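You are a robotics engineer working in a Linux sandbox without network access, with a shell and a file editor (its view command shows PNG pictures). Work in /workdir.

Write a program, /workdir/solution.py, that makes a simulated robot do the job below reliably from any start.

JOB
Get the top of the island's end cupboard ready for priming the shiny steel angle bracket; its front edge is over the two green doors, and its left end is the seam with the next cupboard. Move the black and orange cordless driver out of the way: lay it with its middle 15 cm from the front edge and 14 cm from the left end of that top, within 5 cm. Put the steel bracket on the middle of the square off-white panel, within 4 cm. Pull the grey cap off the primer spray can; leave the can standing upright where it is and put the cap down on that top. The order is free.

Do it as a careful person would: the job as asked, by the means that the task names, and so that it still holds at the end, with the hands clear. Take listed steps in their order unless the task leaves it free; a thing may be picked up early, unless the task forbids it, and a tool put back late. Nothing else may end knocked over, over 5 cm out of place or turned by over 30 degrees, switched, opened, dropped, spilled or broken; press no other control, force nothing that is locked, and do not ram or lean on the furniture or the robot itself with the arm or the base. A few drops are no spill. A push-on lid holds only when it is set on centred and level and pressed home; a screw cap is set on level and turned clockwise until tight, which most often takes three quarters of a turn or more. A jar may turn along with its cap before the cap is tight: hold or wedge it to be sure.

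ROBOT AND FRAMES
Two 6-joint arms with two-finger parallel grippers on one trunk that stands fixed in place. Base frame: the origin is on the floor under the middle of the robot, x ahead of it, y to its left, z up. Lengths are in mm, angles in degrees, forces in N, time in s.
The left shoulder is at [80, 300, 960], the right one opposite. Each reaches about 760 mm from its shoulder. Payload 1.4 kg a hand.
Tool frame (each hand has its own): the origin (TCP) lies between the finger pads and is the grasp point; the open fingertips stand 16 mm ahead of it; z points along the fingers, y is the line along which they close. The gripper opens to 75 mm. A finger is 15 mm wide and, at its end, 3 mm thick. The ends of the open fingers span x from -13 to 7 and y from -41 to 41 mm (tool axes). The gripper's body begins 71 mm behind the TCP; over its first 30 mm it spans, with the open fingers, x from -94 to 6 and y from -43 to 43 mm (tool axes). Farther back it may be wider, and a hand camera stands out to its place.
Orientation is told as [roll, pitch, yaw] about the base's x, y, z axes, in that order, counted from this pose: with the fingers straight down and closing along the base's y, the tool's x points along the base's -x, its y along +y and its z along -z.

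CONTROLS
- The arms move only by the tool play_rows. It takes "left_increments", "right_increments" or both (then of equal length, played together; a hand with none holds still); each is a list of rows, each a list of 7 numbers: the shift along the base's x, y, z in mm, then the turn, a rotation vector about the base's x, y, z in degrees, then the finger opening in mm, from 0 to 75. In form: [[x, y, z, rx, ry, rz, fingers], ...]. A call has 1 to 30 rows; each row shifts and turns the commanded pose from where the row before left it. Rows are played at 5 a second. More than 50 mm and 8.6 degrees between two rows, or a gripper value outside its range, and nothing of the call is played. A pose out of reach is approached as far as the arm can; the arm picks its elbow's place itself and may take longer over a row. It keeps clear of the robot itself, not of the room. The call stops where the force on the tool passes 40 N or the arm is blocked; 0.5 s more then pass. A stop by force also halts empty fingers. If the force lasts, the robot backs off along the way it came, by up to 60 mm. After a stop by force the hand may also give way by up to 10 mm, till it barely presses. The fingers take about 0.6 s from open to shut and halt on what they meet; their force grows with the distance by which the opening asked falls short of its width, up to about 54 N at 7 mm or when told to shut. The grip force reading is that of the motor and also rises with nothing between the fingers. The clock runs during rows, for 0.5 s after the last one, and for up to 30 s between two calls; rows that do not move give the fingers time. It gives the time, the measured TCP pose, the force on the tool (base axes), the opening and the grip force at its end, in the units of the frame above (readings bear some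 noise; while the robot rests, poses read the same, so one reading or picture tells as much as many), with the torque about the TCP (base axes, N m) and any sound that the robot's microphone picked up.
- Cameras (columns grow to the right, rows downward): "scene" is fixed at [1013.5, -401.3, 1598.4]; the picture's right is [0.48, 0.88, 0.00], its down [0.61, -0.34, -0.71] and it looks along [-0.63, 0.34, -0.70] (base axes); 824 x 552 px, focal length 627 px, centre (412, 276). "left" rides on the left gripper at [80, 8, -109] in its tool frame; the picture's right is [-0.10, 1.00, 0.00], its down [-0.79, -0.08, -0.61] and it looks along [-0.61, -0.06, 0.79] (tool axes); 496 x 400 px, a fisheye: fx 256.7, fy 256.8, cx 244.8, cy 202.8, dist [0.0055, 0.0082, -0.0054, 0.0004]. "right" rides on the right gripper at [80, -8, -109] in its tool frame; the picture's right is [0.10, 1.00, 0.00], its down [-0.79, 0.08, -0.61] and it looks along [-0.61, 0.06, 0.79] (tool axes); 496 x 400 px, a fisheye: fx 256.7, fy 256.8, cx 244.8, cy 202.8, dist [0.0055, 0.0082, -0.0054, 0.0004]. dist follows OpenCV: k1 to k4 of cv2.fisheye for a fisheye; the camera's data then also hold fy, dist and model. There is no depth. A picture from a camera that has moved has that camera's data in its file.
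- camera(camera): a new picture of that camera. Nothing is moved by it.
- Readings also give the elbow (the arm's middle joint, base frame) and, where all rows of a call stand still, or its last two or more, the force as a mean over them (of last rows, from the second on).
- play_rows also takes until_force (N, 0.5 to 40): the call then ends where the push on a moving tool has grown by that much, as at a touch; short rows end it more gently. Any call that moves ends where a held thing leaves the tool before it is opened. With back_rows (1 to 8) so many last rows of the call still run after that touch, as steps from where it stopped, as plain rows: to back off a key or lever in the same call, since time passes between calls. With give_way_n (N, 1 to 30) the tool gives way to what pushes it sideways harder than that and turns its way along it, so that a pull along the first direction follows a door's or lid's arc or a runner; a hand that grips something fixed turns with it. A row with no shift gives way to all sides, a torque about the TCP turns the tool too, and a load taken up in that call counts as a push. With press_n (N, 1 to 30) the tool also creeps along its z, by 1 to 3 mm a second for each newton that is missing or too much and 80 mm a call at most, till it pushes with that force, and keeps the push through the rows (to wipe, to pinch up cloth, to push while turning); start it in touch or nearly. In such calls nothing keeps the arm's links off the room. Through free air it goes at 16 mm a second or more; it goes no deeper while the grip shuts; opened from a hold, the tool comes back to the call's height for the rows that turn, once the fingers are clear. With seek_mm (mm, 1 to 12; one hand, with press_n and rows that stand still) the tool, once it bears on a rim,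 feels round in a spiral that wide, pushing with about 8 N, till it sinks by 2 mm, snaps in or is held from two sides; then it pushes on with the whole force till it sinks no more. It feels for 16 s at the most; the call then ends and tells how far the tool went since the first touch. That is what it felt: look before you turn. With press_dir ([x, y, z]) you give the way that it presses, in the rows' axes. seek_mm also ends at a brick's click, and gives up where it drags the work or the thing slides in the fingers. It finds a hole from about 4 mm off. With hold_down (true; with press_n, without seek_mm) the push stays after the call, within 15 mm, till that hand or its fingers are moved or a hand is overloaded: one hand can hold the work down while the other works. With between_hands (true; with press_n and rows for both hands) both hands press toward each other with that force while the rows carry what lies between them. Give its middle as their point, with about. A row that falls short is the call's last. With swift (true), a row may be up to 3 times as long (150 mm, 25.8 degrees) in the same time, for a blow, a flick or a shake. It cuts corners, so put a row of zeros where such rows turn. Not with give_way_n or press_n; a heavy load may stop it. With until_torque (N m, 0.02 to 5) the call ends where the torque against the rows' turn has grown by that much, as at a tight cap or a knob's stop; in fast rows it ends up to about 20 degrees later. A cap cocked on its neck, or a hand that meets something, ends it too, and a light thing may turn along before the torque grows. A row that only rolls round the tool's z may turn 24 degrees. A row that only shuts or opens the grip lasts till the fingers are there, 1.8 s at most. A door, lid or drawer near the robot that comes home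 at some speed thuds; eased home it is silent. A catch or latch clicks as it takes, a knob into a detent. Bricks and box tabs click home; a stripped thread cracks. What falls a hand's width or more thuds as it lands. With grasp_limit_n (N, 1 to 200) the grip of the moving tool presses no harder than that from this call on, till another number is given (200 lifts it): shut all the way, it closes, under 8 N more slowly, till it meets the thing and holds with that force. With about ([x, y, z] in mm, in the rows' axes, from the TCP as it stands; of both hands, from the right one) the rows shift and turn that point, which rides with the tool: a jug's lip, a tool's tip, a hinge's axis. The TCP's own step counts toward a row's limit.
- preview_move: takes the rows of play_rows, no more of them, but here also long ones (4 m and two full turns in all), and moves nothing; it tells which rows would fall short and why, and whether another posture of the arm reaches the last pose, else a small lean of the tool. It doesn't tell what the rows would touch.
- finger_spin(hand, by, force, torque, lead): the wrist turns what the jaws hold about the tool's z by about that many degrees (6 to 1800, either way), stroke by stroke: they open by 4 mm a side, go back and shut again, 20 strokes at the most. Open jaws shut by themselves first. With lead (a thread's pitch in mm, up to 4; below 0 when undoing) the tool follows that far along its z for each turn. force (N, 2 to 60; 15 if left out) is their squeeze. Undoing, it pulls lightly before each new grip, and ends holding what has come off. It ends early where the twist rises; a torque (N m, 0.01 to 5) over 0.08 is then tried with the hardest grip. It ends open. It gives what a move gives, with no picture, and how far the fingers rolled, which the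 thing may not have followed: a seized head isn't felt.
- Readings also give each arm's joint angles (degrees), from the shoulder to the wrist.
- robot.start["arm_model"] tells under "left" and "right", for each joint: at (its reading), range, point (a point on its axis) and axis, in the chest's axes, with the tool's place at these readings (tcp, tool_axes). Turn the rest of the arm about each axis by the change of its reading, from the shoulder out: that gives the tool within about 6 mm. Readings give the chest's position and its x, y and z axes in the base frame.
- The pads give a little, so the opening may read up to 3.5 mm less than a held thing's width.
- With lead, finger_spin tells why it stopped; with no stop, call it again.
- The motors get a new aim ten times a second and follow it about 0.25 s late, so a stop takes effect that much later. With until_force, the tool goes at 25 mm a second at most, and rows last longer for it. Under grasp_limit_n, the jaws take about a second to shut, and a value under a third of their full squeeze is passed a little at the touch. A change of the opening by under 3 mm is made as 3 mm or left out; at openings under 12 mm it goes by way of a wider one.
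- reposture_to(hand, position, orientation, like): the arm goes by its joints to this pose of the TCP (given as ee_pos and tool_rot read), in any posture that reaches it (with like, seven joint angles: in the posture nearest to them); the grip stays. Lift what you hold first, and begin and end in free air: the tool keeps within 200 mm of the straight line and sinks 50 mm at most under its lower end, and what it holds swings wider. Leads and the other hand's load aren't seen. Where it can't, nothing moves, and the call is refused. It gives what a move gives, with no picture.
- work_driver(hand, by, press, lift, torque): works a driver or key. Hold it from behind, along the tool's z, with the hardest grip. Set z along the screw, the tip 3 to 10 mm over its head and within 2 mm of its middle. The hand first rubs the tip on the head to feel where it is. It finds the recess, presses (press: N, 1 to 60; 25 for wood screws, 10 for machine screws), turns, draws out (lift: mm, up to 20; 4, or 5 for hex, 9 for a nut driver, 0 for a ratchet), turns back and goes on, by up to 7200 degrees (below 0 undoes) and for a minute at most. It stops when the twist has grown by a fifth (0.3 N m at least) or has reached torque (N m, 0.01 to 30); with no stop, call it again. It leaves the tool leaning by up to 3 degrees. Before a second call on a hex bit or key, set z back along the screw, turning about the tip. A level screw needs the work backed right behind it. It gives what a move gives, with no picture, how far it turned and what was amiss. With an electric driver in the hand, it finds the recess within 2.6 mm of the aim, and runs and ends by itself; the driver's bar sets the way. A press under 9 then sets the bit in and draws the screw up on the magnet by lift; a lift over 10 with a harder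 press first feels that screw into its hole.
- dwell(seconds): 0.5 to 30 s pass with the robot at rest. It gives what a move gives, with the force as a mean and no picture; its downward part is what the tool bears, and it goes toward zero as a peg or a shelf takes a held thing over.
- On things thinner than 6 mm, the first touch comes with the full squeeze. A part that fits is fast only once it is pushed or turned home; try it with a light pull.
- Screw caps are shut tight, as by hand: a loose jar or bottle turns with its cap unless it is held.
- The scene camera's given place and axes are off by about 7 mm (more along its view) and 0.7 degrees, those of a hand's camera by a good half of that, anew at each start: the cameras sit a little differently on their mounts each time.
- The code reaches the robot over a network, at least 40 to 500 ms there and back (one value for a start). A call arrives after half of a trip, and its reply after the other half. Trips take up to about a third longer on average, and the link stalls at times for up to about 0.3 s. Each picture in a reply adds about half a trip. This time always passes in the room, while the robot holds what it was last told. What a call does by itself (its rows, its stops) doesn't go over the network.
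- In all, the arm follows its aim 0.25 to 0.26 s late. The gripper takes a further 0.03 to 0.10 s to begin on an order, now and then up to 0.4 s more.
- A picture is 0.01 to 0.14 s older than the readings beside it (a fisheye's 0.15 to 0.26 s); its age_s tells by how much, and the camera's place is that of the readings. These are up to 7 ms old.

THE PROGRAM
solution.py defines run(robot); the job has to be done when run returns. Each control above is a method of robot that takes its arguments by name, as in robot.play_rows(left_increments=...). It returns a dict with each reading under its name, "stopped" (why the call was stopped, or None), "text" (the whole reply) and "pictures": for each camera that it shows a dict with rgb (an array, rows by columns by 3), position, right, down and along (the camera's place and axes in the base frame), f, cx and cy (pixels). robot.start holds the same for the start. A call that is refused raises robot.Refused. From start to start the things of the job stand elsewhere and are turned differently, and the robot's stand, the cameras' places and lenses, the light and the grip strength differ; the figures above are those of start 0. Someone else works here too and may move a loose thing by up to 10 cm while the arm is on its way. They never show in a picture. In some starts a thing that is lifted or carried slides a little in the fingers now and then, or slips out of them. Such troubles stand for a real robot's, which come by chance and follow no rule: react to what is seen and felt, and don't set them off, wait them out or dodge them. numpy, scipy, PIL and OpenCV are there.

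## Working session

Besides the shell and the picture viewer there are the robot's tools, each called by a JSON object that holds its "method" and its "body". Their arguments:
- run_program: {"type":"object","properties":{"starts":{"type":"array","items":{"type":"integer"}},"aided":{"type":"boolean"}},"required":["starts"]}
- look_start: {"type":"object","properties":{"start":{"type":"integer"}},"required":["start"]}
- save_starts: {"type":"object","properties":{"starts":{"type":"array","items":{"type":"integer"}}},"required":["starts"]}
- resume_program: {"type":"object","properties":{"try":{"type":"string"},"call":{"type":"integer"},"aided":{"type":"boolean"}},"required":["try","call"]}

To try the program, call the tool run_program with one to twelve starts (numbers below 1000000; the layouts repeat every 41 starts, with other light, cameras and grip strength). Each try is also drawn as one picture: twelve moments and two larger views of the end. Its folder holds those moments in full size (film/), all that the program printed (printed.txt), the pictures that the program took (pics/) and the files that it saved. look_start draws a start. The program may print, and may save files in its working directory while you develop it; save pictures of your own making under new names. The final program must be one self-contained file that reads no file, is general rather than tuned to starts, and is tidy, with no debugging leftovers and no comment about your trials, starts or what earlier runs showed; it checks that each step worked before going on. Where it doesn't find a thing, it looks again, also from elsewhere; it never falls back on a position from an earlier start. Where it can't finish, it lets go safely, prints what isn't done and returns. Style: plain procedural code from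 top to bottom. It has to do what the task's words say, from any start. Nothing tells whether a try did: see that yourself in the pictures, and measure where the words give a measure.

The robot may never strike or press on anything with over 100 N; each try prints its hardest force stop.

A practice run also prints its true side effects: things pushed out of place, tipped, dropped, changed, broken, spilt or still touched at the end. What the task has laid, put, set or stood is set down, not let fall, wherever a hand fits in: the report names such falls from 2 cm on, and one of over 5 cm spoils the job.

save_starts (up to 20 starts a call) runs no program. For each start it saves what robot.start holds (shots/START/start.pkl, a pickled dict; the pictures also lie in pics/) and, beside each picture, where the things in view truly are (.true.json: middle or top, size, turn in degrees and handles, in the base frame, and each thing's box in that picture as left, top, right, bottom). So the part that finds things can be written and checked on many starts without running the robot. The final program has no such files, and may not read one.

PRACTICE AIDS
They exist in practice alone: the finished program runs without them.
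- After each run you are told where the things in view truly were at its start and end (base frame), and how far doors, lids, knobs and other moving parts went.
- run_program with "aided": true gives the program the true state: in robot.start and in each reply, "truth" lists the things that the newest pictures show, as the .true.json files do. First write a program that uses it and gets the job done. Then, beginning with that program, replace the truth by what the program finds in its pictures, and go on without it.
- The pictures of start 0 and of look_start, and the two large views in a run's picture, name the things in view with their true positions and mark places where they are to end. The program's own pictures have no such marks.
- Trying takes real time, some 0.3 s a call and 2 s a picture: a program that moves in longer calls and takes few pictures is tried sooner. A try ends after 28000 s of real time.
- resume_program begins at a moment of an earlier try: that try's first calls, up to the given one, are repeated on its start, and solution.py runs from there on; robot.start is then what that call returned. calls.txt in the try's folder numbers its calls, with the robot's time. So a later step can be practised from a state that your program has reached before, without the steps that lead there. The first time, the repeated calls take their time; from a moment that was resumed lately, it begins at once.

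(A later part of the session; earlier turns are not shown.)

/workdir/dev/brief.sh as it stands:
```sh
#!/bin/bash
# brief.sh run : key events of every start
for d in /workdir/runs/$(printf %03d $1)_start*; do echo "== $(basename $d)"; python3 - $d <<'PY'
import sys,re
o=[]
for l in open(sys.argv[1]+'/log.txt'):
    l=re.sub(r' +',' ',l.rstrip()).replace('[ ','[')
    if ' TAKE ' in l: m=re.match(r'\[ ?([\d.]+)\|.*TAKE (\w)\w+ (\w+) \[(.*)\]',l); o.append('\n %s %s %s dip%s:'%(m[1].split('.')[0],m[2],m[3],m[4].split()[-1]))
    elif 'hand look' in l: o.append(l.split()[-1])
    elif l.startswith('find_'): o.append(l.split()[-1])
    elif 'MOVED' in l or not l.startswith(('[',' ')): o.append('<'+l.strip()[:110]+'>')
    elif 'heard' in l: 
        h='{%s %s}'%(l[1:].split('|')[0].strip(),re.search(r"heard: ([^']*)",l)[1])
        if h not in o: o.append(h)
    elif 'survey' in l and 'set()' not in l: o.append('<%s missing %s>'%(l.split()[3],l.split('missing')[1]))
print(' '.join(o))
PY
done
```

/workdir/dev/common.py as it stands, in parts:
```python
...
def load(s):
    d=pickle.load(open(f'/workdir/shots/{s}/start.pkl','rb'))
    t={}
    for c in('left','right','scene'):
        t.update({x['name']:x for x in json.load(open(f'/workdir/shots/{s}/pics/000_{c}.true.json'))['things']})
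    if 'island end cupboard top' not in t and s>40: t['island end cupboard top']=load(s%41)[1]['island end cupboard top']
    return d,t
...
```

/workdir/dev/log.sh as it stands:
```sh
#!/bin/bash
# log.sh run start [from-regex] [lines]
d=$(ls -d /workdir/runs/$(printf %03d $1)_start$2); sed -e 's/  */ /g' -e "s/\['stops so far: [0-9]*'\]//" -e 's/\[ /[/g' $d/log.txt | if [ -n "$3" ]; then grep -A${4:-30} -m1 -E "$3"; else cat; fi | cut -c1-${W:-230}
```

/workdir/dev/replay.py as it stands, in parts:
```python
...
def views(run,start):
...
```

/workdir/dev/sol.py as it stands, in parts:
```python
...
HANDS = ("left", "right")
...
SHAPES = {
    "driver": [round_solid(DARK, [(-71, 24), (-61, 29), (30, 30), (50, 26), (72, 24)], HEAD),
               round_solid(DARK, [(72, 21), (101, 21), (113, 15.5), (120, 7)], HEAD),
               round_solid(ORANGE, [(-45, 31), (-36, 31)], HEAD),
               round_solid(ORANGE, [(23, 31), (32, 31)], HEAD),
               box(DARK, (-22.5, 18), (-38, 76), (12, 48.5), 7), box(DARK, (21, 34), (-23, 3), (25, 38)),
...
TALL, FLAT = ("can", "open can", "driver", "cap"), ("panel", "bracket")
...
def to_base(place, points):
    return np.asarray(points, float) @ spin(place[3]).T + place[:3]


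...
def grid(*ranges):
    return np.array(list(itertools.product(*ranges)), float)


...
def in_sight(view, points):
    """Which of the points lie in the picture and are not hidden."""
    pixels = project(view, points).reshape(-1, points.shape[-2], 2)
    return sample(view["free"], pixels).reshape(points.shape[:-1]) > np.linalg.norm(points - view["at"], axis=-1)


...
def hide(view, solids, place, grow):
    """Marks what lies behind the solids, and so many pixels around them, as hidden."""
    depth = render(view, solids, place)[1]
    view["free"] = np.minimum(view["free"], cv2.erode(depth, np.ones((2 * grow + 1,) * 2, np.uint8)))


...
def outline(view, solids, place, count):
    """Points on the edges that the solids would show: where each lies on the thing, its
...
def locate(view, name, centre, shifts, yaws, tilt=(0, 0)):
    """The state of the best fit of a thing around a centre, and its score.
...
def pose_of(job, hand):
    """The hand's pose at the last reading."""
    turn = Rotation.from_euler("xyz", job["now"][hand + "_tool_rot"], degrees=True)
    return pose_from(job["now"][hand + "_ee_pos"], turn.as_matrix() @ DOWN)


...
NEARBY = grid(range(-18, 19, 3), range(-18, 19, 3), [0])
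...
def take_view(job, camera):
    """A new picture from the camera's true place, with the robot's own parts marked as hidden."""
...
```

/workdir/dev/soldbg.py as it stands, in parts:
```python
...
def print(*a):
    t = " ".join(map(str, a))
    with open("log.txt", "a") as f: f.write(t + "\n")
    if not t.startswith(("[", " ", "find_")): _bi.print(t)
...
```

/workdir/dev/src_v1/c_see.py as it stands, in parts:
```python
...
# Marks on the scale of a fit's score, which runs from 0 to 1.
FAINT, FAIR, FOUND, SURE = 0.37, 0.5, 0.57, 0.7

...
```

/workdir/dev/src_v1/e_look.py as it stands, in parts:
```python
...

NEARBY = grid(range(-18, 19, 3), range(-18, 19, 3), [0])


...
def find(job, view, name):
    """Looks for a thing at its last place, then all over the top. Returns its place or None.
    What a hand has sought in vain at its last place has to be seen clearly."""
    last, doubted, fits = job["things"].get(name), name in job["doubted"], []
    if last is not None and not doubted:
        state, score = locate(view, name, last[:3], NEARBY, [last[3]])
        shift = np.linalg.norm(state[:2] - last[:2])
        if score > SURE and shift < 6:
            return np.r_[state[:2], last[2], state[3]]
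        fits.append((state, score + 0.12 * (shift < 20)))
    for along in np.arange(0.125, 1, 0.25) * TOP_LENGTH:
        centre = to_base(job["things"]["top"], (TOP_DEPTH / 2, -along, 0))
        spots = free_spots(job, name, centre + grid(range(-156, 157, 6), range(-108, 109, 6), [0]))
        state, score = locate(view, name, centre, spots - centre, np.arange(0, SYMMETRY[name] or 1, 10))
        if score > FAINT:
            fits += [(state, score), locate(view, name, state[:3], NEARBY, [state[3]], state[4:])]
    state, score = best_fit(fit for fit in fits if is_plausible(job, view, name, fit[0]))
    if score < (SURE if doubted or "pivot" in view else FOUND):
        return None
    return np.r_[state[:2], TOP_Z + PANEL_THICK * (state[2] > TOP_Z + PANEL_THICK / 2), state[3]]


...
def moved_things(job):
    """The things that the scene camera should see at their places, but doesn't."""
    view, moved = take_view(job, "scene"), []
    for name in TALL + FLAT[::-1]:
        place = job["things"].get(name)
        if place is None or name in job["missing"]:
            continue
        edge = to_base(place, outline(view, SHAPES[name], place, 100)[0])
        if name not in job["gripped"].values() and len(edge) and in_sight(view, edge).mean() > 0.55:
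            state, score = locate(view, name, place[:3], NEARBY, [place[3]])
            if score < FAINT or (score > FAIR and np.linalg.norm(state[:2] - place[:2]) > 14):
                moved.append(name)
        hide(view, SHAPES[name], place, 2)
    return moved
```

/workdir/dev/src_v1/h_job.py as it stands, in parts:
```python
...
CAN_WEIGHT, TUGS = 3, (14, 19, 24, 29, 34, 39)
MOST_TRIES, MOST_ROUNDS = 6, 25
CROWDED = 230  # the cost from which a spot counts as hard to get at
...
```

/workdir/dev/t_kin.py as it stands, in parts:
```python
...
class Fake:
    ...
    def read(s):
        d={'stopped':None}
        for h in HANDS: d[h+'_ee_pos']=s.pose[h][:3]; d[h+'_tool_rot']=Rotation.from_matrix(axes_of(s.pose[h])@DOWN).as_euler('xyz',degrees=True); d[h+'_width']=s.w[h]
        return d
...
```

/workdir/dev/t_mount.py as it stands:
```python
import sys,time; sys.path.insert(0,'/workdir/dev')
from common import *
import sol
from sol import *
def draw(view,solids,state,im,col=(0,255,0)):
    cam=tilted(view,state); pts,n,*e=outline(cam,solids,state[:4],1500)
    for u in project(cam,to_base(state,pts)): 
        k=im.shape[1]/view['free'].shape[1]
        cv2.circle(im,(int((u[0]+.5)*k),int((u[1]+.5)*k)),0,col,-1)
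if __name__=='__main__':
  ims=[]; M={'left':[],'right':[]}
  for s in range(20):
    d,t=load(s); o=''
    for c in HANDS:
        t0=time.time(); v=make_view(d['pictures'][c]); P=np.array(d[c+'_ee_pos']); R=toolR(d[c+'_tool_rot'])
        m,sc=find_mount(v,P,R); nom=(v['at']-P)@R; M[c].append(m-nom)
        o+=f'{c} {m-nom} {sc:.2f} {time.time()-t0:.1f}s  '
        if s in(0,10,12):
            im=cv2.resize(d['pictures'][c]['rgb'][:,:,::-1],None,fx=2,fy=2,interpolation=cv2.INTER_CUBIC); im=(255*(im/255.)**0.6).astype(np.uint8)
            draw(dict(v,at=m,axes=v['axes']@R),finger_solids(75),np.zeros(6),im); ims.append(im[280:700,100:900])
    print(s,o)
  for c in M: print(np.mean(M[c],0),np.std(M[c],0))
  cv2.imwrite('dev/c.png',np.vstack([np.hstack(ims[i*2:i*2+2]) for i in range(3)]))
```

{"method": "run_program", "body": {"starts": [22,23,26,27,28]}}

```text
start 22: the program ran to its end; ended at 322 s after 126 calls; force stops 0; side effects: none; picture: runs/024_start22/film.png
truly, at the start (base frame, mm): cordless driver middle [389.0, 55.0, 903.0], turned -18.0 degrees; island end cupboard top top [450.0, -43.0, 870.0], turned -90.0 degrees; steel bracket middle [358.0, -180.0, 895.0], turned -85.0 degrees; primed panel middle [508.0, -293.0, 879.0], turned -1.0 degrees; spray can middle [577.0, 37.0, 959.0], turned -73.0 degrees; tool battery middle [437.0, 163.0, 908.0], turned -18.0 degrees; battery one release catch middle [491.0, 143.0, 907.0], turned to -0.0 degrees (shut 0.0, open 12.0); cordless driver trigger middle [413.0, 37.0, 902.0], slid to -0.0 (shut 0.0, open 9.0); cordless driver direction switch middle [329.0, -24.0, 899.0], slid to 0.0 (shut 0.0, open 14.0); lid middle [577.0, 37.0, 1043.0], turned -73.0 degrees; cordless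 driver chuck middle [462.0, -28.0, 900.0], turned to 0.0 degrees (shut 0.0, open 360.0)
truly, at the end (base frame, mm): cordless driver middle [434.0, 227.0, 903.0], turned -13.0 degrees; island end cupboard top top [450.0, -43.0, 870.0], turned -90.0 degrees; steel bracket middle [522.0, -294.0, 913.0], turned -86.0 degrees; primed panel middle [508.0, -293.0, 879.0], turned -1.0 degrees; spray can middle [580.0, 38.0, 959.0], turned -73.0 degrees; tool battery middle [473.0, 338.0, 908.0], turned -13.0 degrees
truly, parts that move: battery one release catch turns from 0 (shut) to 12 (open) degrees: -0 at the start, -0 to -0 on the way, -0 at the end; cordless driver trigger slides from 0 (shut) to 9 (open) mm: -0 at the start, -0 to -0 on the way, -0 at the end; cordless driver direction switch slides from 0 (shut) to 14 (open) mm: 0 at the start, 0 to 0 on the way, 0 at the end; cordless driver chuck turns from 0 (shut) to 360 (open) degrees: 0 at the start, -0.7 to 0 on the way, -0.7 at the end; island inner door turns from 0 (shut) to 100 (open) degrees: 0 at the start, 0 to 0 on the way, 0 at the end; island end door turns from 0 (shut) to 100 (open) degrees: 0 at the start, 0 to 0 on the way, 0 at the end
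no longer at its place: bracket
all done

start 23: the program ran to its end; ended at 378 s after 155 calls; force stops 0; side effects: none; picture: runs/024_start23/film.png
truly, at the start (base frame, mm): cordless driver middle [389.0, 55.0, 903.0], turned -18.0 degrees; island end cupboard top top [450.0, -43.0, 870.0], turned -90.0 degrees; steel bracket middle [350.0, -200.0, 895.0], turned -90.0 degrees; primed panel middle [493.0, -230.0, 879.0], turned 176.0 degrees; spray can middle [553.0, 11.0, 959.0], turned 68.0 degrees; tool battery middle [437.0, 163.0, 908.0], turned -18.0 degrees; battery one release catch middle [491.0, 143.0, 907.0], turned to -0.0 degrees (shut 0.0, open 12.0); cordless driver trigger middle [413.0, 37.0, 902.0], slid to -0.0 (shut 0.0, open 9.0); cordless driver direction switch middle [329.0, -24.0, 899.0], slid to 0.0 (shut 0.0, open 14.0); lid middle [553.0, 11.0, 1043.0], turned 68.0 degrees; cordless driver chuck middle [462.0, -28.0, 900.0], turned to 0.0 degrees (shut 0.0, open 360.0)
truly, at the end (base frame, mm): cordless driver middle [444.0, 226.0, 903.0], turned -13.0 degrees; island end cupboard top top [450.0, -43.0, 870.0], turned -90.0 degrees; steel bracket middle [508.0, -224.0, 913.0], turned -91.0 degrees; primed panel middle [493.0, -230.0, 879.0], turned 176.0 degrees; spray can middle [552.0, 17.0, 959.0], turned 69.0 degrees; tool battery middle [481.0, 337.0, 908.0], turned -13.0 degrees
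truly, parts that move: battery one release catch turns from 0 (shut) to 12 (open) degrees: -0 at the start, -0 to -0 on the way, -0 at the end; cordless driver trigger slides from 0 (shut) to 9 (open) mm: -0 at the start, -0 to -0 on the way, -0 at the end; cordless driver direction switch slides from 0 (shut) to 14 (open) mm: 0 at the start, 0 to 0 on the way, 0 at the end; cordless driver chuck turns from 0 (shut) to 360 (open) degrees: 0 at the start, 0 to 0.5 on the way, 0.5 at the end; island inner door turns from 0 (shut) to 100 (open) degrees: 0 at the start, 0 to 0 on the way, 0 at the end
no longer at its place: bracket
no longer at its place: bracket
the right hand does not see the bracket where it should be
all done

start 26: the program ran to its end; ended at 396 s after 154 calls; force stops 0; side effects: none; picture: runs/024_start26/film.png
truly, at the start (base frame, mm): cordless driver middle [389.0, 55.0, 903.0], turned -18.0 degrees; island end cupboard top top [450.0, -43.0, 870.0], turned -90.0 degrees; steel bracket middle [350.0, -200.0, 895.0], turned -90.0 degrees; primed panel middle [514.0, -257.0, 879.0], turned -5.0 degrees; spray can middle [555.0, -9.0, 959.0], turned 123.0 degrees; tool battery middle [437.0, 163.0, 908.0], turned -18.0 degrees; battery one release catch middle [491.0, 143.0, 907.0], turned to -0.0 degrees (shut 0.0, open 12.0); cordless driver trigger middle [413.0, 37.0, 902.0], slid to -0.0 (shut 0.0, open 9.0); cordless driver direction switch middle [329.0, -24.0, 899.0], slid to 0.0 (shut 0.0, open 14.0); cordless driver chuck middle [462.0, -28.0, 900.0], turned to 0.0 degrees (shut 0.0, open 360.0); lid middle [555.0, -9.0, 1043.0], turned 123.0 degrees
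truly, at the end (base frame, mm): cordless driver middle [429.0, 219.0, 903.0], turned -13.0 degrees; island end cupboard top top [450.0, -43.0, 870.0], turned -90.0 degrees; steel bracket middle [520.0, -254.0, 913.0], turned -87.0 degrees; primed panel middle [514.0, -257.0, 879.0], turned -5.0 degrees; spray can middle [557.0, -9.0, 959.0], turned 122.0 degrees; tool battery middle [468.0, 331.0, 908.0], turned -13.0 degrees
truly, parts that move: battery one release catch turns from 0 (shut) to 12 (open) degrees: -0 at the start, -0 to -0 on the way, -0 at the end; cordless driver trigger slides from 0 (shut) to 9 (open) mm: -0 at the start, -0 to -0 on the way, -0 at the end; cordless driver direction switch slides from 0 (shut) to 14 (open) mm: 0 at the start, 0 to 0 on the way, 0 at the end; cordless driver chuck turns from 0 (shut) to 360 (open) degrees: 0 at the start, -0.8 to 0 on the way, -0.8 at the end; island inner door turns from 0 (shut) to 100 (open) degrees: 0 at the start, 0 to 0 on the way, 0 at the end; island end door turns from 0 (shut) to 100 (open) degrees: 0 at the start, 0 to 0 on the way, 0 at the end
a move was stopped: stopped in row 4 (right hand): the held thing left the tool; the commanded pose is now the measured one
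the right hand does not see the bracket where it should be
all done

start 27: the program ran to its end; ended at 378 s after 147 calls; force stops 0; side effects: none; picture: runs/024_start27/film.png
truly, at the start (base frame, mm): cordless driver middle [389.0, 105.0, 903.0], turned -18.0 degrees; island end cupboard top top [450.0, 7.0, 870.0], turned -90.0 degrees; steel bracket middle [344.0, -174.0, 895.0], turned -98.0 degrees; primed panel middle [533.0, -215.0, 879.0], turned 6.0 degrees; spray can middle [577.0, -30.0, 959.0], turned 91.0 degrees; tool battery middle [437.0, 213.0, 908.0], turned -18.0 degrees; battery one release catch middle [491.0, 193.0, 907.0], turned to -0.0 degrees (shut 0.0, open 12.0); cordless driver trigger middle [413.0, 87.0, 902.0], slid to -0.0 (shut 0.0, open 9.0); cordless driver direction switch middle [329.0, 26.0, 899.0], slid to 0.0 (shut 0.0, open 14.0); cordless driver chuck middle [462.0, 22.0, 900.0], turned to 0.0 degrees (shut 0.0, open 360.0); lid middle [577.0, -30.0, 1043.0], turned 91.0 degrees
truly, at the end (base frame, mm): cordless driver middle [436.0, 269.0, 903.0], turned -14.0 degrees; island end cupboard top top [450.0, 7.0, 870.0], turned -90.0 degrees; steel bracket middle [536.0, -215.0, 913.0], turned -98.0 degrees; primed panel middle [533.0, -215.0, 879.0], turned 6.0 degrees; spray can middle [579.0, -32.0, 959.0], turned 91.0 degrees; lid middle [387.0, -367.0, 895.0], turned 50.0 degrees; tool battery middle [477.0, 380.0, 908.0], turned -14.0 degrees
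truly, parts that move: battery one release catch turns from 0 (shut) to 12 (open) degrees: -0 at the start, -0 to -0 on the way, -0 at the end; cordless driver trigger slides from 0 (shut) to 9 (open) mm: -0 at the start, -0 to -0 on the way, -0 at the end; cordless driver direction switch slides from 0 (shut) to 14 (open) mm: 0 at the start, 0 to 0 on the way, 0 at the end; cordless driver chuck turns from 0 (shut) to 360 (open) degrees: 0 at the start, 0 to 0.4 on the way, 0.4 at the end; island inner door turns from 0 (shut) to 100 (open) degrees: 0 at the start, 0 to 0 on the way, 0 at the end; island end door turns from 0 (shut) to 100 (open) degrees: 0 at the start, 0 to 0 on the way, 0 at the end
the right hand does not see the bracket where it should be
no longer at its place: bracket
all done

start 28: the program ran to its end; ended at 301 s after 126 calls; force stops 0; side effects: none; picture: runs/024_start28/film.png
truly, at the start (base frame, mm): cordless driver middle [389.0, 55.0, 903.0], turned -18.0 degrees; island end cupboard top top [450.0, -43.0, 870.0], turned -90.0 degrees; steel bracket middle [361.0, -217.0, 895.0], turned 78.0 degrees; primed panel middle [521.0, -293.0, 879.0], turned -176.0 degrees; spray can middle [555.0, 26.0, 959.0], turned 173.0 degrees; tool battery middle [437.0, 163.0, 908.0], turned -18.0 degrees; battery one release catch middle [491.0, 143.0, 907.0], turned to -0.0 degrees (shut 0.0, open 12.0); cordless driver trigger middle [413.0, 37.0, 902.0], slid to -0.0 (shut 0.0, open 9.0); cordless driver direction switch middle [329.0, -24.0, 899.0], slid to 0.0 (shut 0.0, open 14.0); lid middle [555.0, 26.0, 1043.0], turned 173.0 degrees; cordless driver chuck middle [462.0, -28.0, 900.0], turned to 0.0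 degrees (shut 0.0, open 360.0)
truly, at the end (base frame, mm): cordless driver middle [441.0, 234.0, 903.0], turned -13.0 degrees; island end cupboard top top [450.0, -43.0, 870.0], turned -90.0 degrees; steel bracket middle [522.0, -293.0, 913.0], turned 80.0 degrees; primed panel middle [521.0, -293.0, 879.0], turned -176.0 degrees; spray can middle [557.0, 25.0, 959.0], turned 173.0 degrees; tool battery middle [481.0, 345.0, 908.0], turned -13.0 degrees
truly, parts that move: battery one release catch turns from 0 (shut) to 12 (open) degrees: -0 at the start, -0 to -0 on the way, -0 at the end; cordless driver trigger slides from 0 (shut) to 9 (open) mm: -0 at the start, -0 to -0 on the way, -0 at the end; cordless driver direction switch slides from 0 (shut) to 14 (open) mm: 0 at the start, 0 to 0 on the way, 0 at the end; cordless driver chuck turns from 0 (shut) to 360 (open) degrees: 0 at the start, 0 to 0.4 on the way, 0.4 at the end; island inner door turns from 0 (shut) to 100 (open) degrees: 0 at the start, 0 to 0 on the way, 0 at the end; island end door turns from 0 (shut) to 100 (open) degrees: 0 at the start, 0 to 0 on the way, 0 at the end
all done
```

```bash
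cd /workdir; dev/brief.sh 24; for s in 22 23 26 27; do echo == $s; grep -B3 MOVED runs/024_start$s/log.txt | sed 's/  */ /g' | cut -c1-200; done
```

```text
== 024_start22
0.90 0.83 0.82 0.94 
 21 l driver dip75.: 0.88 0.84 0.84 
 96 r can dip7.: 0.92 0.92 0.87 
 130 l can dip18.: 0.83 0.72 0.69 {170.0 pop} 
 227 r bracket dip50.: 0.85 <MOVED 32 ['bracket']> <no longer at its place: bracket> 
 256 r bracket dip50.: 0.88 0.84 0.84 <all done>
== 024_start23
0.85 0.97 0.74 0.90 
 20 l driver dip82.: 0.90 0.86 0.81 
 90 r can dip12.: 0.92 0.88 <MOVED 19 ['bracket']> <no longer at its place: bracket> 
 128 r can dip12.: 0.93 <MOVED 24 ['bracket']> <no longer at its place: bracket> 
 160 r bracket dip50.: 0.89 0.32 <the right hand does not see the bracket where it should be> 
 186 r bracket dip50.: 0.87 0.85 0.85 
 242 r can dip7.: 0.91 0.90 0.83 
 273 l can dip18.: 0.79 0.75 0.73 {323.7 pop} <all done>
== 024_start26
0.89 0.90 0.92 0.95 
 22 l driver dip82.: 0.89 0.84 0.84 
 108 r can dip12.: 0.97 0.93 0.88 
 150 l can dip18.: 0.79 0.74 0.70 {196.3 pop} 
 249 r bracket dip50.: 0.89 0.89 0.88 <a move was stopped: stopped in row 4 (right hand): the held thing left the tool; the commanded pose is now the> 
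 301 r bracket dip50.: 0.51 0.26 <the right hand does not see the bracket where it should be> 
 331 r bracket dip50.: 0.78 0.74 0.74 <all done>
== 024_start27
0.86 0.92 0.93 0.84 0.87 
 21 l driver dip82.: 0.81 0.81 0.83 0.83 
 97 l can dip7.: 0.75 0.89 0.84 
 139 r can dip18.: 0.83 0.87 0.83 {183.4 pop} 0.84 
 235 r bracket dip50.: 0.90 0.32 <the right hand does not see the bracket where it should be> 0.83 <39 missing  {'bracket'}> <40 missing  {'bracket'}> 
 294 r bracket dip70.: <MOVED 42 ['bracket']> <no longer at its place: bracket> 0.84 
 308 r bracket dip50.: 0.80 0.80 0.76 0.83 <all done>
== 024_start28
0.92 0.82 0.74 0.76 0.87 
 21 l driver dip82.: 0.82 0.81 0.78 0.85 
 103 r can dip12.: 0.93 0.89 0.87 
 144 l can dip26.: 0.89 0.79 0.79 {186.3 pop} 0.84 
 241 r bracket dip50.: 0.82 0.85 0.83 0.85 <all done>
== 22
 hand look 31 bracket [ 368.9 -182.3 868.3 94.2 1.7 -1.1] [10.8 -1.3 -1.7 -0.3 1.7 -1.1] 0.85
[246.1| 62] r 8 [ 332.9 -240.2 948.2 4.5 -1.5 51.2] miss [-0.4 3.2 0.4 0.3 0.2 -0.1] F [-0.8 0. 1.4] w 49.9 
 low scene look 32 bracket [ 339.5 -182.6 870. 98.3 -0. -0. ] 0.26
 MOVED 32 ['bracket']
== 23
[114.9| 37] r 1 [553.1 -24.1 994.3 90.9 -1.7 11.2] miss [ 0.1 -0.3 3.2 -0.1 -0.5 -0.1] F [ 0.9 -0.4 0.2] w 75.0 
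 low scene look 19 bracket [ 349.4 -174.3 870. 89. 0. 0. ] 0.63
 low scene look 19 panel [ 492.8 -227.3 870. -3.8 -0. 0. ] 0.66
 MOVED 19 ['bracket']
--
[147.2| 44] r 2 [552.6 -52.2 996.6 90.7 -1. 11.2] miss [-0.6 0.2 1. 0.2 0.2 0. ] F [ 3.5 -0.6 -0.6] w 75.0 
 low scene look 24 bracket [ 349.4 -174.8 870. 88.9 0. 0. ] 0.58
 low scene look 24 panel [ 496.2 -223.2 870. -2.4 -0. 0. ] 0.58
 MOVED 24 ['bracket']
== 26
== 27
[294.6| 81] route right [ 205.7 -392.1 1048.8 -46. -0.1 66.4] [ 285.1 -284.1 1035.2 -25.7 -0.1 68.2] [ 364.5 -176.2 1021.7 -5.4 0. 70. ] {}
[300.8| 81] r 24 [ 361.6 -182.9 1021.1 -6.2 -0.3 69.8] miss [-2.9 -6.7 -0.6 -0.8 -0.3 -0.2] F [-2.2 -2. -2.3] w 49.8 
 low scene look 42 bracket [ 377.9 -225.6 870. 81.3 -0. -0. ] 0.62
 MOVED 42 ['bracket']
```

```bash
cd /workdir; W=260 dev/log.sh 24 26 "TAKE . *.* bracket" 75
```

```text
[249.3| 62] TAKE right bracket [-58.5 0. 32. -90. 0. 50. ]
[249.3| 63] route right [177.3 -423.5 1033.6 -44.7 -0. 62. ] [224.3 -341. 1017. -24.7 0.3 59.1] [281.1 -257.6 994.4 -0.3 0. 50. ] {}
[259.7| 63] r 20 [279.4 -259.3 998. -1.1 0.2 49.9] miss [-1.7 -1.7 3.6 -0.8 0.2 -0.1] F [-0.1 -0.7 1.8] w 50.0 
 hand look 31 bracket [353.7 -192.8 875.4 91.7 -1.6 0.9] [4.9 6.6 5.4 2. -1.6 0.9] 0.89
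[266.5| 66] r 8 [315.1 -253.1 954.6 2. 1.1 49.1] miss [-0.8 0.7 -0.3 0.2 -0.5 0. ] F [-1.1 0.7 1.8] w 50.0 
 hand look 33 bracket [353.2 -195.8 876.2 92. -1.6 1.2] [-0.5 -3. 0.8 0.2 0. 0.3] 0.89
[271.4| 68] r 4 [334.2 -254.9 934.3 1.8 2. 48.8] miss [0.9 0.8 0.1 -0.2 0.4 0. ] F [-0.9 0.7 1.8] w 50.0 
 hand look 35 bracket [352.9 -196.8 876.5 92.1 -1.6 1.2] [-0.3 -1. 0.4 0.1 -0. -0. ] 0.88
[276.4| 70] r 5 [355.9 -257.3 907.8 2. 1.7 49. ] miss [0.9 -1.2 -0.7 -0.1 0.1 0.2] F [0.3 1.2 1.8] w 50.0 
[278.1| 70] r 1 [355.3 -257. 905.9 2.5 1.5 48.8] miss [-0.6 0.3 -1.9 0.5 -0.2 -0.2] F [0.3 0.8 1.3] w 3.4 
[279.7| 70] r 2 [357.4 -255.8 907.7 2.6 1.8 48.2] miss [-7.4 -2.4 -8.6 0. -0.8 2.1] F [-0. 0.5 -2.6] w 3.4 
[281.9| 70] r 5 [358.5 -255.4 941.4 2.5 1.6 48.1] miss [3.2 1.6 -0.5 -0. 0.1 -0.7] F [0.4 -0.1 -4. ] w 3.4 
[281.9| 70] LAY right bracket [-57.5 -6.8 35.9 -87.2 1.5 48.8] [514.1 -256.3 888. 89.7] 54
[281.9| 71] route right [412.5 -281.6 960.4 2.5 1.4 48.9] [436.9 -285.4 954.8 1.9 1.4 50.3] [520.5 -313.9 959.9 2.5 1.5 48.8] {'panel': 29}
[287.3| 71] r 17 [520.4 -314.7 964.6 2.2 1.7 48.2] miss [-0.1 -0.8 4.7 -0.2 0.2 -0.6] F [-5.9 1.3 -2.6] w 3.4 
 ! play a move was stopped: stopped in row 4 (right hand): the held thing left the tool; the commanded pose is now the measured one
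a move was stopped: stopped in row 4 (right hand): the held thing left the tool; the commanded pose is now the measured one
[292.4| 72] r 1 [526.5 -314.3 961.5 2.4 1.6 46.4] miss [0.2 0. 0.1 0. -0. -0.1] F [2.2 -0.1 1.1] w 50.6 
[295.5| 72] r 10 [468.1 -317.7 1026.8 2. 1.6 47.4] miss [0.1 0.8 -8.2 -0.4 0. 1. ] F [0.5 1.1 -2.5] w 50.6 
[295.5| 72] route right [352.1 -380.1 1037.9 -21. 1.1 53.3] [236. -442.6 1048.9 -44. 0.5 59.1] [120. -505. 1060. -67. -0. 65.] {}
[301.5| 72] r 24 [119.9 -505.9 1066. -66.9 0.2 64. ] miss [-0.1 -0.9 6. 0.1 0.2 -1. ] F [0.8 2.4 -3.6] w 50.6 
 low scene look 37 can [556.1 -6.6 870. -0. -0. 0. ] 0.58
[301.5| 77] survey 38 scene {'top': [300.0, 376.0, 870.0, 0.0], 'panel': [514.0, -256.0, 870.0, 85.0], 'driver': [429.0, 222.0, 870.0, -13.0], 'open can': [557.0, -7.0, 870.0, -0.0], 'cap': [370.0, -6.0, 870.0, 43.0], 'bracket': [505.0, -244.0, 870.0, 92.0]} m
[301.5| 77] TAKE right bracket [-58.5 0. 41. -90. 0. 50. ]
[301.5| 77] route right [226.6 -439.1 1045.1 -43.8 0.1 59.3] [333.2 -372.3 1024.3 -20.7 0.1 54.7] [439.9 -305.5 1003.4 2.4 0. 50. ] {}
[313.3| 77] r 24 [434.5 -308.8 1003.1 2.1 -0.2 50.6] miss [-5.4 -3.3 -0.3 -0.3 -0.2 0.6] F [-4.6 -0.2 -2.9] w 50.6 
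 hand look 40 bracket [513.4 -250.2 888.9 93.1 -1.4 3.1] [8.5 -5.9 18.9 0.7 -1.4 3.1] 0.51
[320.0| 81] r 7 [478.9 -308.4 980.2 3.5 0.9 46.7] miss [2.2 2.8 2.8 0.4 -0.3 -0.1] F [-2.9 0.4 0.1] w 50.6 
 hand look 42 bracket [515.6 -254.1 880. 93.8 -1.2 1.7] [2.2 -3.9 -8.8 0.7 0.2 -1.4] 0.26
the right hand does not see the bracket where it should be
[326.0| 83] r 10 [421.9 -312.6 1046.9 3.2 1.3 47.1] miss [1.1 0.3 -7.1 -0.3 0.4 0.4] F [-0.1 1.3 -3.1] w 50.6 
[326.0| 83] route right [321.3 -376.7 1051.3 -20.2 0.9 53.1] [220.6 -440.9 1055.6 -43.6 0.4 59. ] [120. -505. 1060. -67. -0. 65.] {}
[331.4| 83] r 21 [119.5 -505.3 1065.4 -66.5 -0.1 64.4] miss [-0.5 -0.3 5.4 0.5 -0.1 -0.6] F [0.2 2.1 -4. ] w 50.6 
 low scene look 43 can [556. -6.5 870. -0. -0. 0. ] 0.59
[331.4| 88] survey 44 scene {'top': [300.0, 376.0, 870.0, 0.0], 'panel': [514.0, -256.0, 870.0, 85.0], 'driver': [429.0, 222.0, 870.0, -13.0], 'open can': [557.0, -7.0, 870.0, -0.0], 'cap': [370.0, -6.0, 870.0, 43.0], 'bracket': [513.0, -253.0, 888.0, 93.0]} m
[331.4| 88] TAKE right bracket [-58.5 0. 32. -90. 0. 50. ]
[331.4| 88] route right [229. -441.7 1047.7 -43.5 -0.1 59.6] [338.5 -378. 1030.1 -20.4 -0. 54.8] [448. -314.4 1012.4 2.7 0. 50. ] {}
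[342.9| 88] r 24 [444.8 -316. 1010.5 2.2 0.2 50.4] miss [-3.2 -1.6 -1.9 -0.5 0.2 0.4] F [-4.2 -0.1 -2. ] w 50.6 
 hand look 46 bracket [516.3 -249.6 893.9 94.6 -0.7 2.8] [3.6 3.1 5.9 1.9 -0.7 2.8] 0.78
[349.5| 91] r 7 [484.4 -312.3 979.4 4.7 0.4 46.6] miss [3. 0.1 6. 0.1 -0.1 -0.6] F [1. -0.5 2.1] w 50.6 
[350.9| 91] r 1 [482.2 -312.6 973.8 4.6 0.4 47. ] miss [0.8 -0.2 0.4 -0. -0.1 -0.2] F [0.4 0.1 1.4] w 50.6 
 hand look 48 bracket [515. -251.3 895.8 94.4 -0.4 2.7] [-1.3 -1.7 1.9 -0.2 0.3 -0.1] 0.74
[355.6| 93] r 4 [495.1 -310.8 952.6 4.6 0.1 47.4] miss [-2.6 1. -1.2 0.2 -0.1 0.1] F [-1. -0.6 1.4] w 50.6 
 hand look 50 bracket [515.2 -251.6 896.6 94.5 -0.4 2.3] [0.2 -0.3 0.8 0.1 0.1 -0.3] 0.74
[360.7| 96] r 5 [518.1 -311.2 925.7 4.8 0.3 48.4] miss [-1.7 -0.5 -2.9 0.2 0.1 0.7] F [-5. -0.3 -0.5] w 50.6 
[362.1| 96] r 1 [522.8 -311.4 929.4 4.8 0.1 47.1] miss [3. -0.7 0.8 0.3 -0. -0.6] F [1. -0.5 0.9] w 50.6 
[363.7| 96] r 1 [522.9 -310.9 929.5 4.5 0.2 47.1] miss [0.1 0.5 0.1 -0.3 0.1 -0. ] F [-1. -0.5 0.3] w 3.4 
[365.2| 96] r 2 [526.5 -309.9 932.4 4.4 0.4 46.1] miss [-5.2 -1.1 -11.1 -0.2 -0.4 2. ] F [-0.6 -0.5 -1.8] w 3.4 
[367.4| 96] r 5 [526.3 -309.6 961.7 4.4 0.4 46.7] miss [3.4 1.3 -3.8 -0.1 0.2 -0.4] F [1.3 -0.4 -3.5] w 3.4 
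[367.4| 96] LAY right bracket [-58.6 -7.5 41.5 -88.2 0.2 47.1] [514.1 -256.3 888. 92.6] 43
[367.4| 96] route right [525.6 -311.2 963. 4.4 0.4 46.8] [524.9 -312.8 964.2 4.4 0.3 47. ] [524.3 -314.4 965.5 4.4 0.2 47.1] {}
[369.2| 96] r 3 [523.8 -313. 966. 4.6 0.4 47.3] miss [-0.5 1.4 0.5 0.2 0.1 0.2] F [-0.9 1. -4.1] w 3.4 
[372.9| 97] r 5 [524.5 -314.8 954. 4.4 0.2 46.4] miss [0.2 -0.4 12.5 -0. -0. -0.7] F [0.2 0.3 1.4] w 3.4 
[374.5| 97] r 2 [524.8 -314.8 948.4 4.4 0.1 46.2] miss [0.3 0. 1.4 -0. -0.1 -0.2] F [1.3 -0. 1. ] w 3.4 
[376.1| 97] r 2 [525. -314.9 942.1 4.4 0.1 46.1] miss [0.5 -0.1 -4.9 -0. -0.1 -0.3] F [1. 0.1 1.5] w 3.4 
[377.6| 97] r 2 [525.8 -314.3 935. 4.5 0.1 46.1] miss [1.3 0.5 -12. 0.1 -0.1 -0.3] F [-0.2 -0.1 2.1] w 3.4 
[379.2| 97] r 2 [526.9 -314. 930.7 4.5 0.1 45.6] miss [2.4 0.8 -16.3 0.1 -0.1 -0.8] F [1.9 -0.4 2.8] w 3.4 
[380.7| 97] r 2 [529.5 -313.5 930.2 4.6 0.2 44.6] miss [5. 1.3 -16.8 0.2 -0. -1.8] F [0.3 -0.6 4.5] w 3.4 
[382.5| 97] r 3 [529. -313.7 930.9 4.5 0.2 44.7] miss [4.5 1.1 -33.3 0.1 -0. -1.7] F [-2.2 0.2 -1.7] w 3.4 
[384.1| 97] r 2 [528.5 -313.6 929.8 4.5 0.2 45. ] miss [-0.5 0.1 -1.1 -0. 0. 0.3] F [-1.4 -0.3 2.5] w 3.4 
[385.8| 97] r 1 [520.9 -315.1 919.1 4.3 0.1 47.8] miss [-7.6 -1.5 -10.7 -0.2 -0.1 2.8] F [-2. 0.1 0.3] w 50.0 
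[389.0| 97] r 10 [462. -320. 984.6 4. -0.3 48.9] miss [-2. -0.6 -9.5 -0.2 -0.4 1.1] F [1.1 0.6 -2.1] w 50.0 
[389.0| 97] route right [348. -381.7 1009.7 -19.6 -0.2 54.3] [234. -443.3 1034.9 -43.3 -0.1 59.6] [120. -505. 1060. -67. -0. 65.] {}
[394.9| 97] r 24 [120.6 -504.8 1063.2 -66.8 0. 64.6] miss [0.6 0.2 3.2 0.2 0. -0.4] F [-0.8 1.9 -3.8] w 50.0 
 low scene look 52 can [556. -6.5 870. -0. -0. 0. ] 0.60
[394.9| 99] survey 53 scene {'top': [300.0, 376.0, 870.0, 0.0], 'panel': [514.0, -256.0, 870.0, 85.0], 'driver': [429.0, 222.0, 870.0, -13.0], 'open can': [557.0, -7.0, 870.0, -0.0], 'cap': [370.0, -6.0, 870.0, 43.0], 'bracket': [519.0, -254.0, 888.0, 93.0]} m
all done
```

```bash
cd /workdir; ls -d runs/*/views.pkl | wc -l; cat > dev/t_moved.py <<'EOF'
"""scores at the believed place and of the best place nearby, in every scene picture that comes before a hand's look"""
from replay import *
out=[]
dirs=sorted(d for d in glob.glob('/workdir/runs/*/views.pkl') if int(d.split('/')[-2][:3]) in (12,13,14,19,21,22,24))
k,K=int(sys.argv[1]),int(sys.argv[2])
for d in dirs[k::K]:
    run,start=d.split('/')[-2].split('_start'); V=views(run,start)
    for n,(cam,job) in V.items():
        if cam!='scene' or 'top' not in job['things'] or n<6: continue
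        parked=all(abs(pose_of(job,h)[1])>480 and pose_of(job,h)[0]<170 for h in HANDS)
        if parked: continue
        view=take_view(job,'scene')
        for name in TALL+FLAT[::-1]:
            place=job['things'].get(name)
            if place is None: continue
            edge=to_base(place,outline(view,SHAPES[name],place,100)[0])
            held=name in('can','open can') and any(job['now'][h+'_width']<70 and np.linalg.norm(pose_of(job,h)[:2]-place[:2])<30 for h in HANDS)
            if not held and len(edge) and in_sight(view,edge).mean()>0.55:
                st,sc=locate(view,name,place[:3],NEARBY,[place[3]])
                s2,c2=locate(view,name,place[:3],grid(range(-6,7,3),range(-6,7,3),[0]),[place[3]])
                out.append((int(run),int(start),n,name,in_sight(view,edge).mean(),sc,np.linalg.norm(st[:2]-place[:2]),c2,np.linalg.norm(s2[:2]-place[:2])))
            hide(view,SHAPES[name],place,2)
pickle.dump(out,open(f'/tmp/moved{k}.pkl','wb'))
EOF
cd dev; export OMP_NUM_THREADS=1; (timeout 560 python3 t_moved.py 0 2 & timeout 560 python3 t_moved.py 1 2; wait); ls /tmp/moved*
```

```text
62ls: cannot access '/tmp/moved*': No such file or directory
```

```bash
cd /workdir/dev; export OMP_NUM_THREADS=1; (python3 t_moved.py 0 2 & python3 t_moved.py 1 2; wait); ls /tmp/moved*
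```

```text
Still running in the background as job /tmp/bash_jobs.1000/a4fe50c51d5b (pid 8204).
```

```bash
cd /workdir/dev; python3 - <<'EOF'
import pickle,numpy as np
R=sorted(pickle.load(open('/tmp/moved0.pkl','rb'))+pickle.load(open('/tmp/moved1.pkl','rb')))
print(len(R))
for name in ('can','open can','driver','cap','bracket','panel'):
    M=np.array([r[4:] for r in R if r[3]==name]); print(name,len(M),'score pct',np.percentile(M[:,1],[0,1,5,50]).round(2),'near',np.percentile(M[:,3],[0,1,5,50]).round(2),'shift',np.percentile(M[:,2],[50,95,99,100]).round(0))
for r in R:
    if r[5]<0.45 or r[6]>11 or r[7]<0.4: print(r[:4],'vis %.2f wide %.2f %.0f near %.2f %.0f'%r[4:], 'ALARM' if r[5]<.37 or (r[5]>.5 and r[6]>14) else '')
EOF
```

```text
3439
can 391 score pct [0.62 0.71 0.78 0.89] near [0.62 0.7  0.77 0.88] shift [0. 1. 1. 2.]
open can 317 score pct [0.71 0.72 0.75 0.83] near [0.69 0.71 0.75 0.83] shift [ 0.  3.  6. 14.]
driver 756 score pct [0.58 0.75 0.79 0.88] near [0.54 0.73 0.78 0.87] shift [ 0.  4. 17. 22.]
cap 283 score pct [0.61 0.62 0.66 0.79] near [0.6  0.62 0.66 0.78] shift [ 0.  6. 17. 18.]
bracket 766 score pct [0.26 0.45 0.62 0.79] near [0.21 0.4  0.61 0.78] shift [ 0.  6. 23. 47.]
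panel 926 score pct [0.42 0.55 0.65 0.85] near [0.39 0.53 0.64 0.84] shift [ 0.  1.  1. 14.]
(12, 1, 28, 'cap') vis 1.00 wide 0.82 11 near 0.82 11 
(12, 1, 29, 'cap') vis 1.00 wide 0.82 11 near 0.82 11 
(12, 1, 32, 'bracket') vis 1.00 wide 0.38 29 near 0.38 30 
(12, 1, 34, 'bracket') vis 1.00 wide 0.43 39 near 0.40 33 
(12, 1, 35, 'bracket') vis 1.00 wide 0.42 39 near 0.40 38 
(12, 2, 13, 'driver') vis 1.00 wide 0.89 13 near 0.88 13 
(12, 2, 14, 'driver') vis 1.00 wide 0.89 12 near 0.87 12 
(13, 6, 28, 'cap') vis 1.00 wide 0.84 17 near 0.84 17 ALARM
(13, 6, 29, 'cap') vis 1.00 wide 0.84 18 near 0.84 18 ALARM
(13, 7, 37, 'bracket') vis 1.00 wide 0.65 13 near 0.65 13 
(13, 7, 38, 'bracket') vis 1.00 wide 0.64 13 near 0.65 13 
(13, 9, 13, 'driver') vis 1.00 wide 0.92 19 near 0.90 19 ALARM
(13, 9, 14, 'driver') vis 1.00 wide 0.91 19 near 0.91 19 ALARM
(13, 9, 36, 'panel') vis 0.74 wide 0.67 14 near 0.67 14 
(13, 10, 13, 'driver') vis 1.00 wide 0.89 15 near 0.90 14 ALARM
(13, 10, 14, 'driver') vis 1.00 wide 0.90 15 near 0.92 15 ALARM
(13, 12, 13, 'driver') vis 1.00 wide 0.89 22 near 0.91 22 ALARM
(13, 12, 14, 'driver') vis 1.00 wide 0.91 22 near 0.89 22 ALARM
(14, 13, 13, 'driver') vis 1.00 wide 0.89 14 near 0.87 14 
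(14, 13, 14, 'driver') vis 1.00 wide 0.89 14 near 0.88 14 
(14, 14, 32, 'bracket') vis 1.00 wide 0.43 47 near 0.32 24 
(14, 14, 34, 'bracket') vis 1.00 wide 0.32 23 near 0.31 23 ALARM
(14, 14, 35, 'bracket') vis 1.00 wide 0.32 23 near 0.30 22 ALARM
(14, 15, 13, 'driver') vis 1.00 wide 0.87 19 near 0.87 19 ALARM
(14, 15, 14, 'driver') vis 1.00 wide 0.88 19 near 0.90 19 ALARM
(14, 17, 13, 'driver') vis 1.00 wide 0.94 16 near 0.92 16 ALARM
(14, 17, 14, 'driver') vis 1.00 wide 0.92 16 near 0.91 16 ALARM
(14, 18, 28, 'cap') vis 1.00 wide 0.83 12 near 0.83 12 
(14, 18, 29, 'cap') vis 1.00 wide 0.85 12 near 0.83 12 
(14, 19, 13, 'driver') vis 0.87 wide 0.88 15 near 0.87 15 ALARM
(14, 19, 14, 'driver') vis 0.87 wide 0.85 15 near 0.86 15 ALARM
(14, 45, 13, 'driver') vis 1.00 wide 0.84 17 near 0.83 17 ALARM
(14, 45, 14, 'driver') vis 1.00 wide 0.84 17 near 0.84 18 ALARM
(14, 125, 13, 'driver') vis 1.00 wide 0.91 17 near 0.92 17 ALARM
(14, 125, 14, 'driver') vis 1.00 wide 0.92 17 near 0.90 17 ALARM
(14, 167, 28, 'cap') vis 1.00 wide 0.84 17 near 0.83 17 ALARM
(14, 167, 28, 'open can') vis 1.00 wide 0.87 14 near 0.86 14 ALARM
(14, 167, 29, 'cap') vis 1.00 wide 0.84 17 near 0.84 17 ALARM
(14, 167, 29, 'open can') vis 1.00 wide 0.87 14 near 0.86 14 ALARM
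(24, 22, 32, 'bracket') vis 1.00 wide 0.26 19 near 0.27 21 ALARM
(24, 23, 19, 'bracket') vis 0.61 wide 0.63 25 near 0.61 1 ALARM
(24, 23, 24, 'bracket') vis 0.56 wide 0.58 25 near 0.56 0 ALARM
(24, 23, 29, 'bracket') vis 0.93 wide 0.41 37 near 0.36 29 
(24, 27, 42, 'bracket') vis 0.81 wide 0.62 21 near 0.21 21 ALARM
(24, 28, 29, 'panel') vis 0.90 wide 0.42 0 near 0.39 0 
```

```bash
cd /workdir; python3 - <<'EOF'
import re
def sub(f,a,b):
    s=open(f).read(); assert s.count(a)==1,(f,a,s.count(a)); open(f,'w').write(s.replace(a,b))
sub('src/c_see.py','FAINT, FAIR, FOUND, SURE = 0.37, 0.5, 0.57, 0.7','GONE, FAINT, FAIR, FOUND, SURE = 0.3, 0.37, 0.5, 0.57, 0.7')
sub('src/e_look.py','NEARBY = grid(range(-18, 19, 3), range(-18, 19, 3), [0])\n','CLOSE_BY, NEARBY = (grid(range(-most, most + 1, 3), range(-most, most + 1, 3), [0]) for most in (6, 18))\n')
sub('src/e_look.py','''            state, score = locate(view, name, place[:3], NEARBY, [place[3]])
            if score < FAINT or (score > FAIR and np.linalg.norm(state[:2] - place[:2]) > 14):
''','''            state, score = locate(view, name, place[:3], CLOSE_BY, [place[3]])
            if score < GONE or np.linalg.norm(state[:2] - place[:2]) > 14:
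''')
sub('src/e_look.py','    if last is not None and not doubted:\n','    if last is not None and not doubted and name not in job["fallen"]:\n')
sub('src/h_job.py','MOST_TRIES, MOST_ROUNDS = 6, 25','MOST_TRIES, MOST_ROUNDS = 8, 30')
EOF
cat dev/drop.py; grep -c . runs/020*/log.txt; dev/brief.sh 20
```

```text
_lay = lay; _dropped = set()
def lay(job, hand, find_spots):
    name, grip = job["gripped"][hand], job["grips"][hand]
    if name not in _dropped:
        _dropped.add(name)
        goal = best_goal(job, hand, name, grip, place_under(pose_of(job, hand), grip)[3], find_spots(job))[0]
        route = between(plan_route(job, hand, raised(hand_pose(goal, grip), LIFT)), 5)
        glide(job, hand, [pose_of(job, hand), *route[:int(abs(job["now"]["clock"]) * 10) % 15 + 1]], 12)
        print("test drop of", name, "at", pose_of(job, hand))
        set_fingers(job, hand, 75 if name != "bracket" else 20); set_fingers(job, hand, 0)
        raise RuntimeError("slipped")
    _lay(job, hand, find_spots)
runs/020_start0/log.txt:294
runs/020_start13/log.txt:330
runs/020_start3/log.txt:227
runs/020_start8/log.txt:359
== 020_start0
0.89 0.89 0.88 0.95 
 23 l driver dip82.: 0.87 0.81 0.80 <test drop of driver at [428.1 229.3 946.1 -111.5 4.8 78.3]> <slipped> 
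 97 l driver dip82.: 0.87 0.82 0.80 
 180 r can dip12.: 0.92 0.90 0.83 
 215 l can dip18.: 0.74 0.71 0.66 {271.9 pop} <test drop of cap at [376.6 -0.3 964.7 -41. -1.3 21.8]> <slipped> 
 318 l cap dip40.: 0.81 0.74 0.78 
 397 r bracket dip50.: 0.91 <MOVED 48 ['bracket']> <no longer at its place: bracket> 
 425 r bracket dip50.: 0.87 0.85 0.85 <test drop of bracket at [415.6 -153.2 949.6 -5.9 -9.5 56. ]> <slipped> 
 485 r bracket dip50.: 0.59 0.56 0.59 <scene missing  {'bracket'}> 
 570 r bracket dip50.: <MOVED 69 ['bracket']> <no longer at its place: bracket> <scene missing  {'bracket'}> 
 603 r bracket dip50.: <MOVED 73 ['bracket']> <no longer at its place: bracket> <scene missing  {'bracket'}> 
 636 r bracket dip60.: <the right hand is held back> <scene missing  {'bracket'}> <not done: bracket>
== 020_start13
0.93 0.89 0.80 0.88 0.88 
 24 l driver dip82.: 0.82 0.78 0.77 <test drop of driver at [468.7 153.9 946. -106.6 8.5 82.1]> <slipped> 0.86 
 91 l driver dip82.: 0.83 0.80 0.77 0.79 
 168 l can dip7.: 0.92 0.87 0.84 
 213 r can dip34.: 0.86 0.78 0.77 {253.5 pop} <test drop of cap at [515.4 -196.8 1106.4 44.7 -6.8 27.6]> {262.6 thud} <slipped> 0.79 
 292 l cap dip40.: 0.36 <the left hand does not see the cap where it should be> 0.79 <scene missing  {'cap'}> <left missing  {'cap'}> <right missing  {'cap'}> <left missing  {'cap'}> <right missing  {'cap'}> 
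 385 r bracket dip60.: 0.82 0.84 0.85 <test drop of bracket at [489.4 -288. 978.8 68.3 -0.4 59. ]> <slipped> 0.78 
 437 r bracket dip50.: 0.75 0.74 0.73 0.78 
 502 l cap dip40.: 0.32 <the left hand does not see the cap where it should be> 0.78 <scene missing  {'cap'}> 
 556 r cap dip40.: <MOVED 75 ['cap']> <no longer at its place: cap> 0.78 
 571 l cap dip40.: 0.21 <the left hand does not see the cap where it should be> 0.79 <scene missing  {'cap'}> 
 622 r cap dip40.: <MOVED 85 ['cap']> <no longer at its place: cap> 0.79 <not done: cap>
== 020_start3
0.85 0.91 0.84 0.91 
 22 l driver dip82.: 0.89 0.83 0.84 <test drop of driver at [422.6 260.9 948.3 -116.4 7.2 77.8]> <slipped> 
 88 l driver dip68.: 0.85 0.83 0.79 
 156 r can dip12.: 0.94 0.91 0.84 
 188 l can dip18.: 0.78 0.76 0.71 {224.8 pop} <test drop of cap at [361. 14.2 930.4 -37.4 -0.1 17.2]> <slipped> <a move was stopped: stopped in row 5 (left hand): the held thing left the tool; the commanded pose is now the > 
 273 l cap dip40.: 0.76 0.77 0.76 
 335 r bracket dip50.: 0.85 0.87 0.89 <test drop of bracket at [366.4 -238. 948.6 -13.2 5.2 51. ]> <slipped> 
 379 r bracket dip50.: 0.84 0.21 <the right hand does not see the bracket where it should be> 
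 407 r bracket dip50.: 0.85 0.86 0.85 <all done>
== 020_start8
0.92 0.87 0.89 0.94 
 22 l driver dip82.: 0.86 0.84 0.82 <test drop of driver at [443.8 238.9 946.2 -107.5 4.2 77.5]> <slipped> 
 94 l driver dip68.: 0.85 0.81 0.75 
 171 r can dip12.: 0.96 0.93 0.84 
 218 l can dip18.: 0.76 0.70 0.69 {262.5 pop} <test drop of cap at [501.5 28.9 1090.4 -70.8 1.4 10.6]> <slipped> 
 301 l cap dip40.: 0.54 0.38 <the left hand does not see the cap where it should be> <scene missing  {'cap'}> <left missing  {'cap'}> <right missing  {'cap'}> <left missing  {'cap'}> <right missing  {'cap'}> 
 391 r bracket dip50.: 0.86 0.87 0.88 <test drop of bracket at [398. -139.3 953.3 -5.2 1.6 45.6]> <slipped> 
 437 r bracket dip50.: 0.88 0.86 0.88 
 504 l cap dip40.: 0.51 0.38 <the left hand does not see the cap where it should be> <scene missing  {'cap'}> <left missing  {'cap'}> <right missing  {'cap'}> <left missing  {'cap'}> <right missing  {'cap'}> <not found: cap> 
 600 l cap dip40.: 0.53 0.39 <the left hand does not see the cap where it should be> <scene missing  {'cap'}> <left missing  {'cap'}> <right missing  {'cap'}> <left missing  {'cap'}> <right missing  {'cap'}> <not found: cap> <not done: cap>
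```

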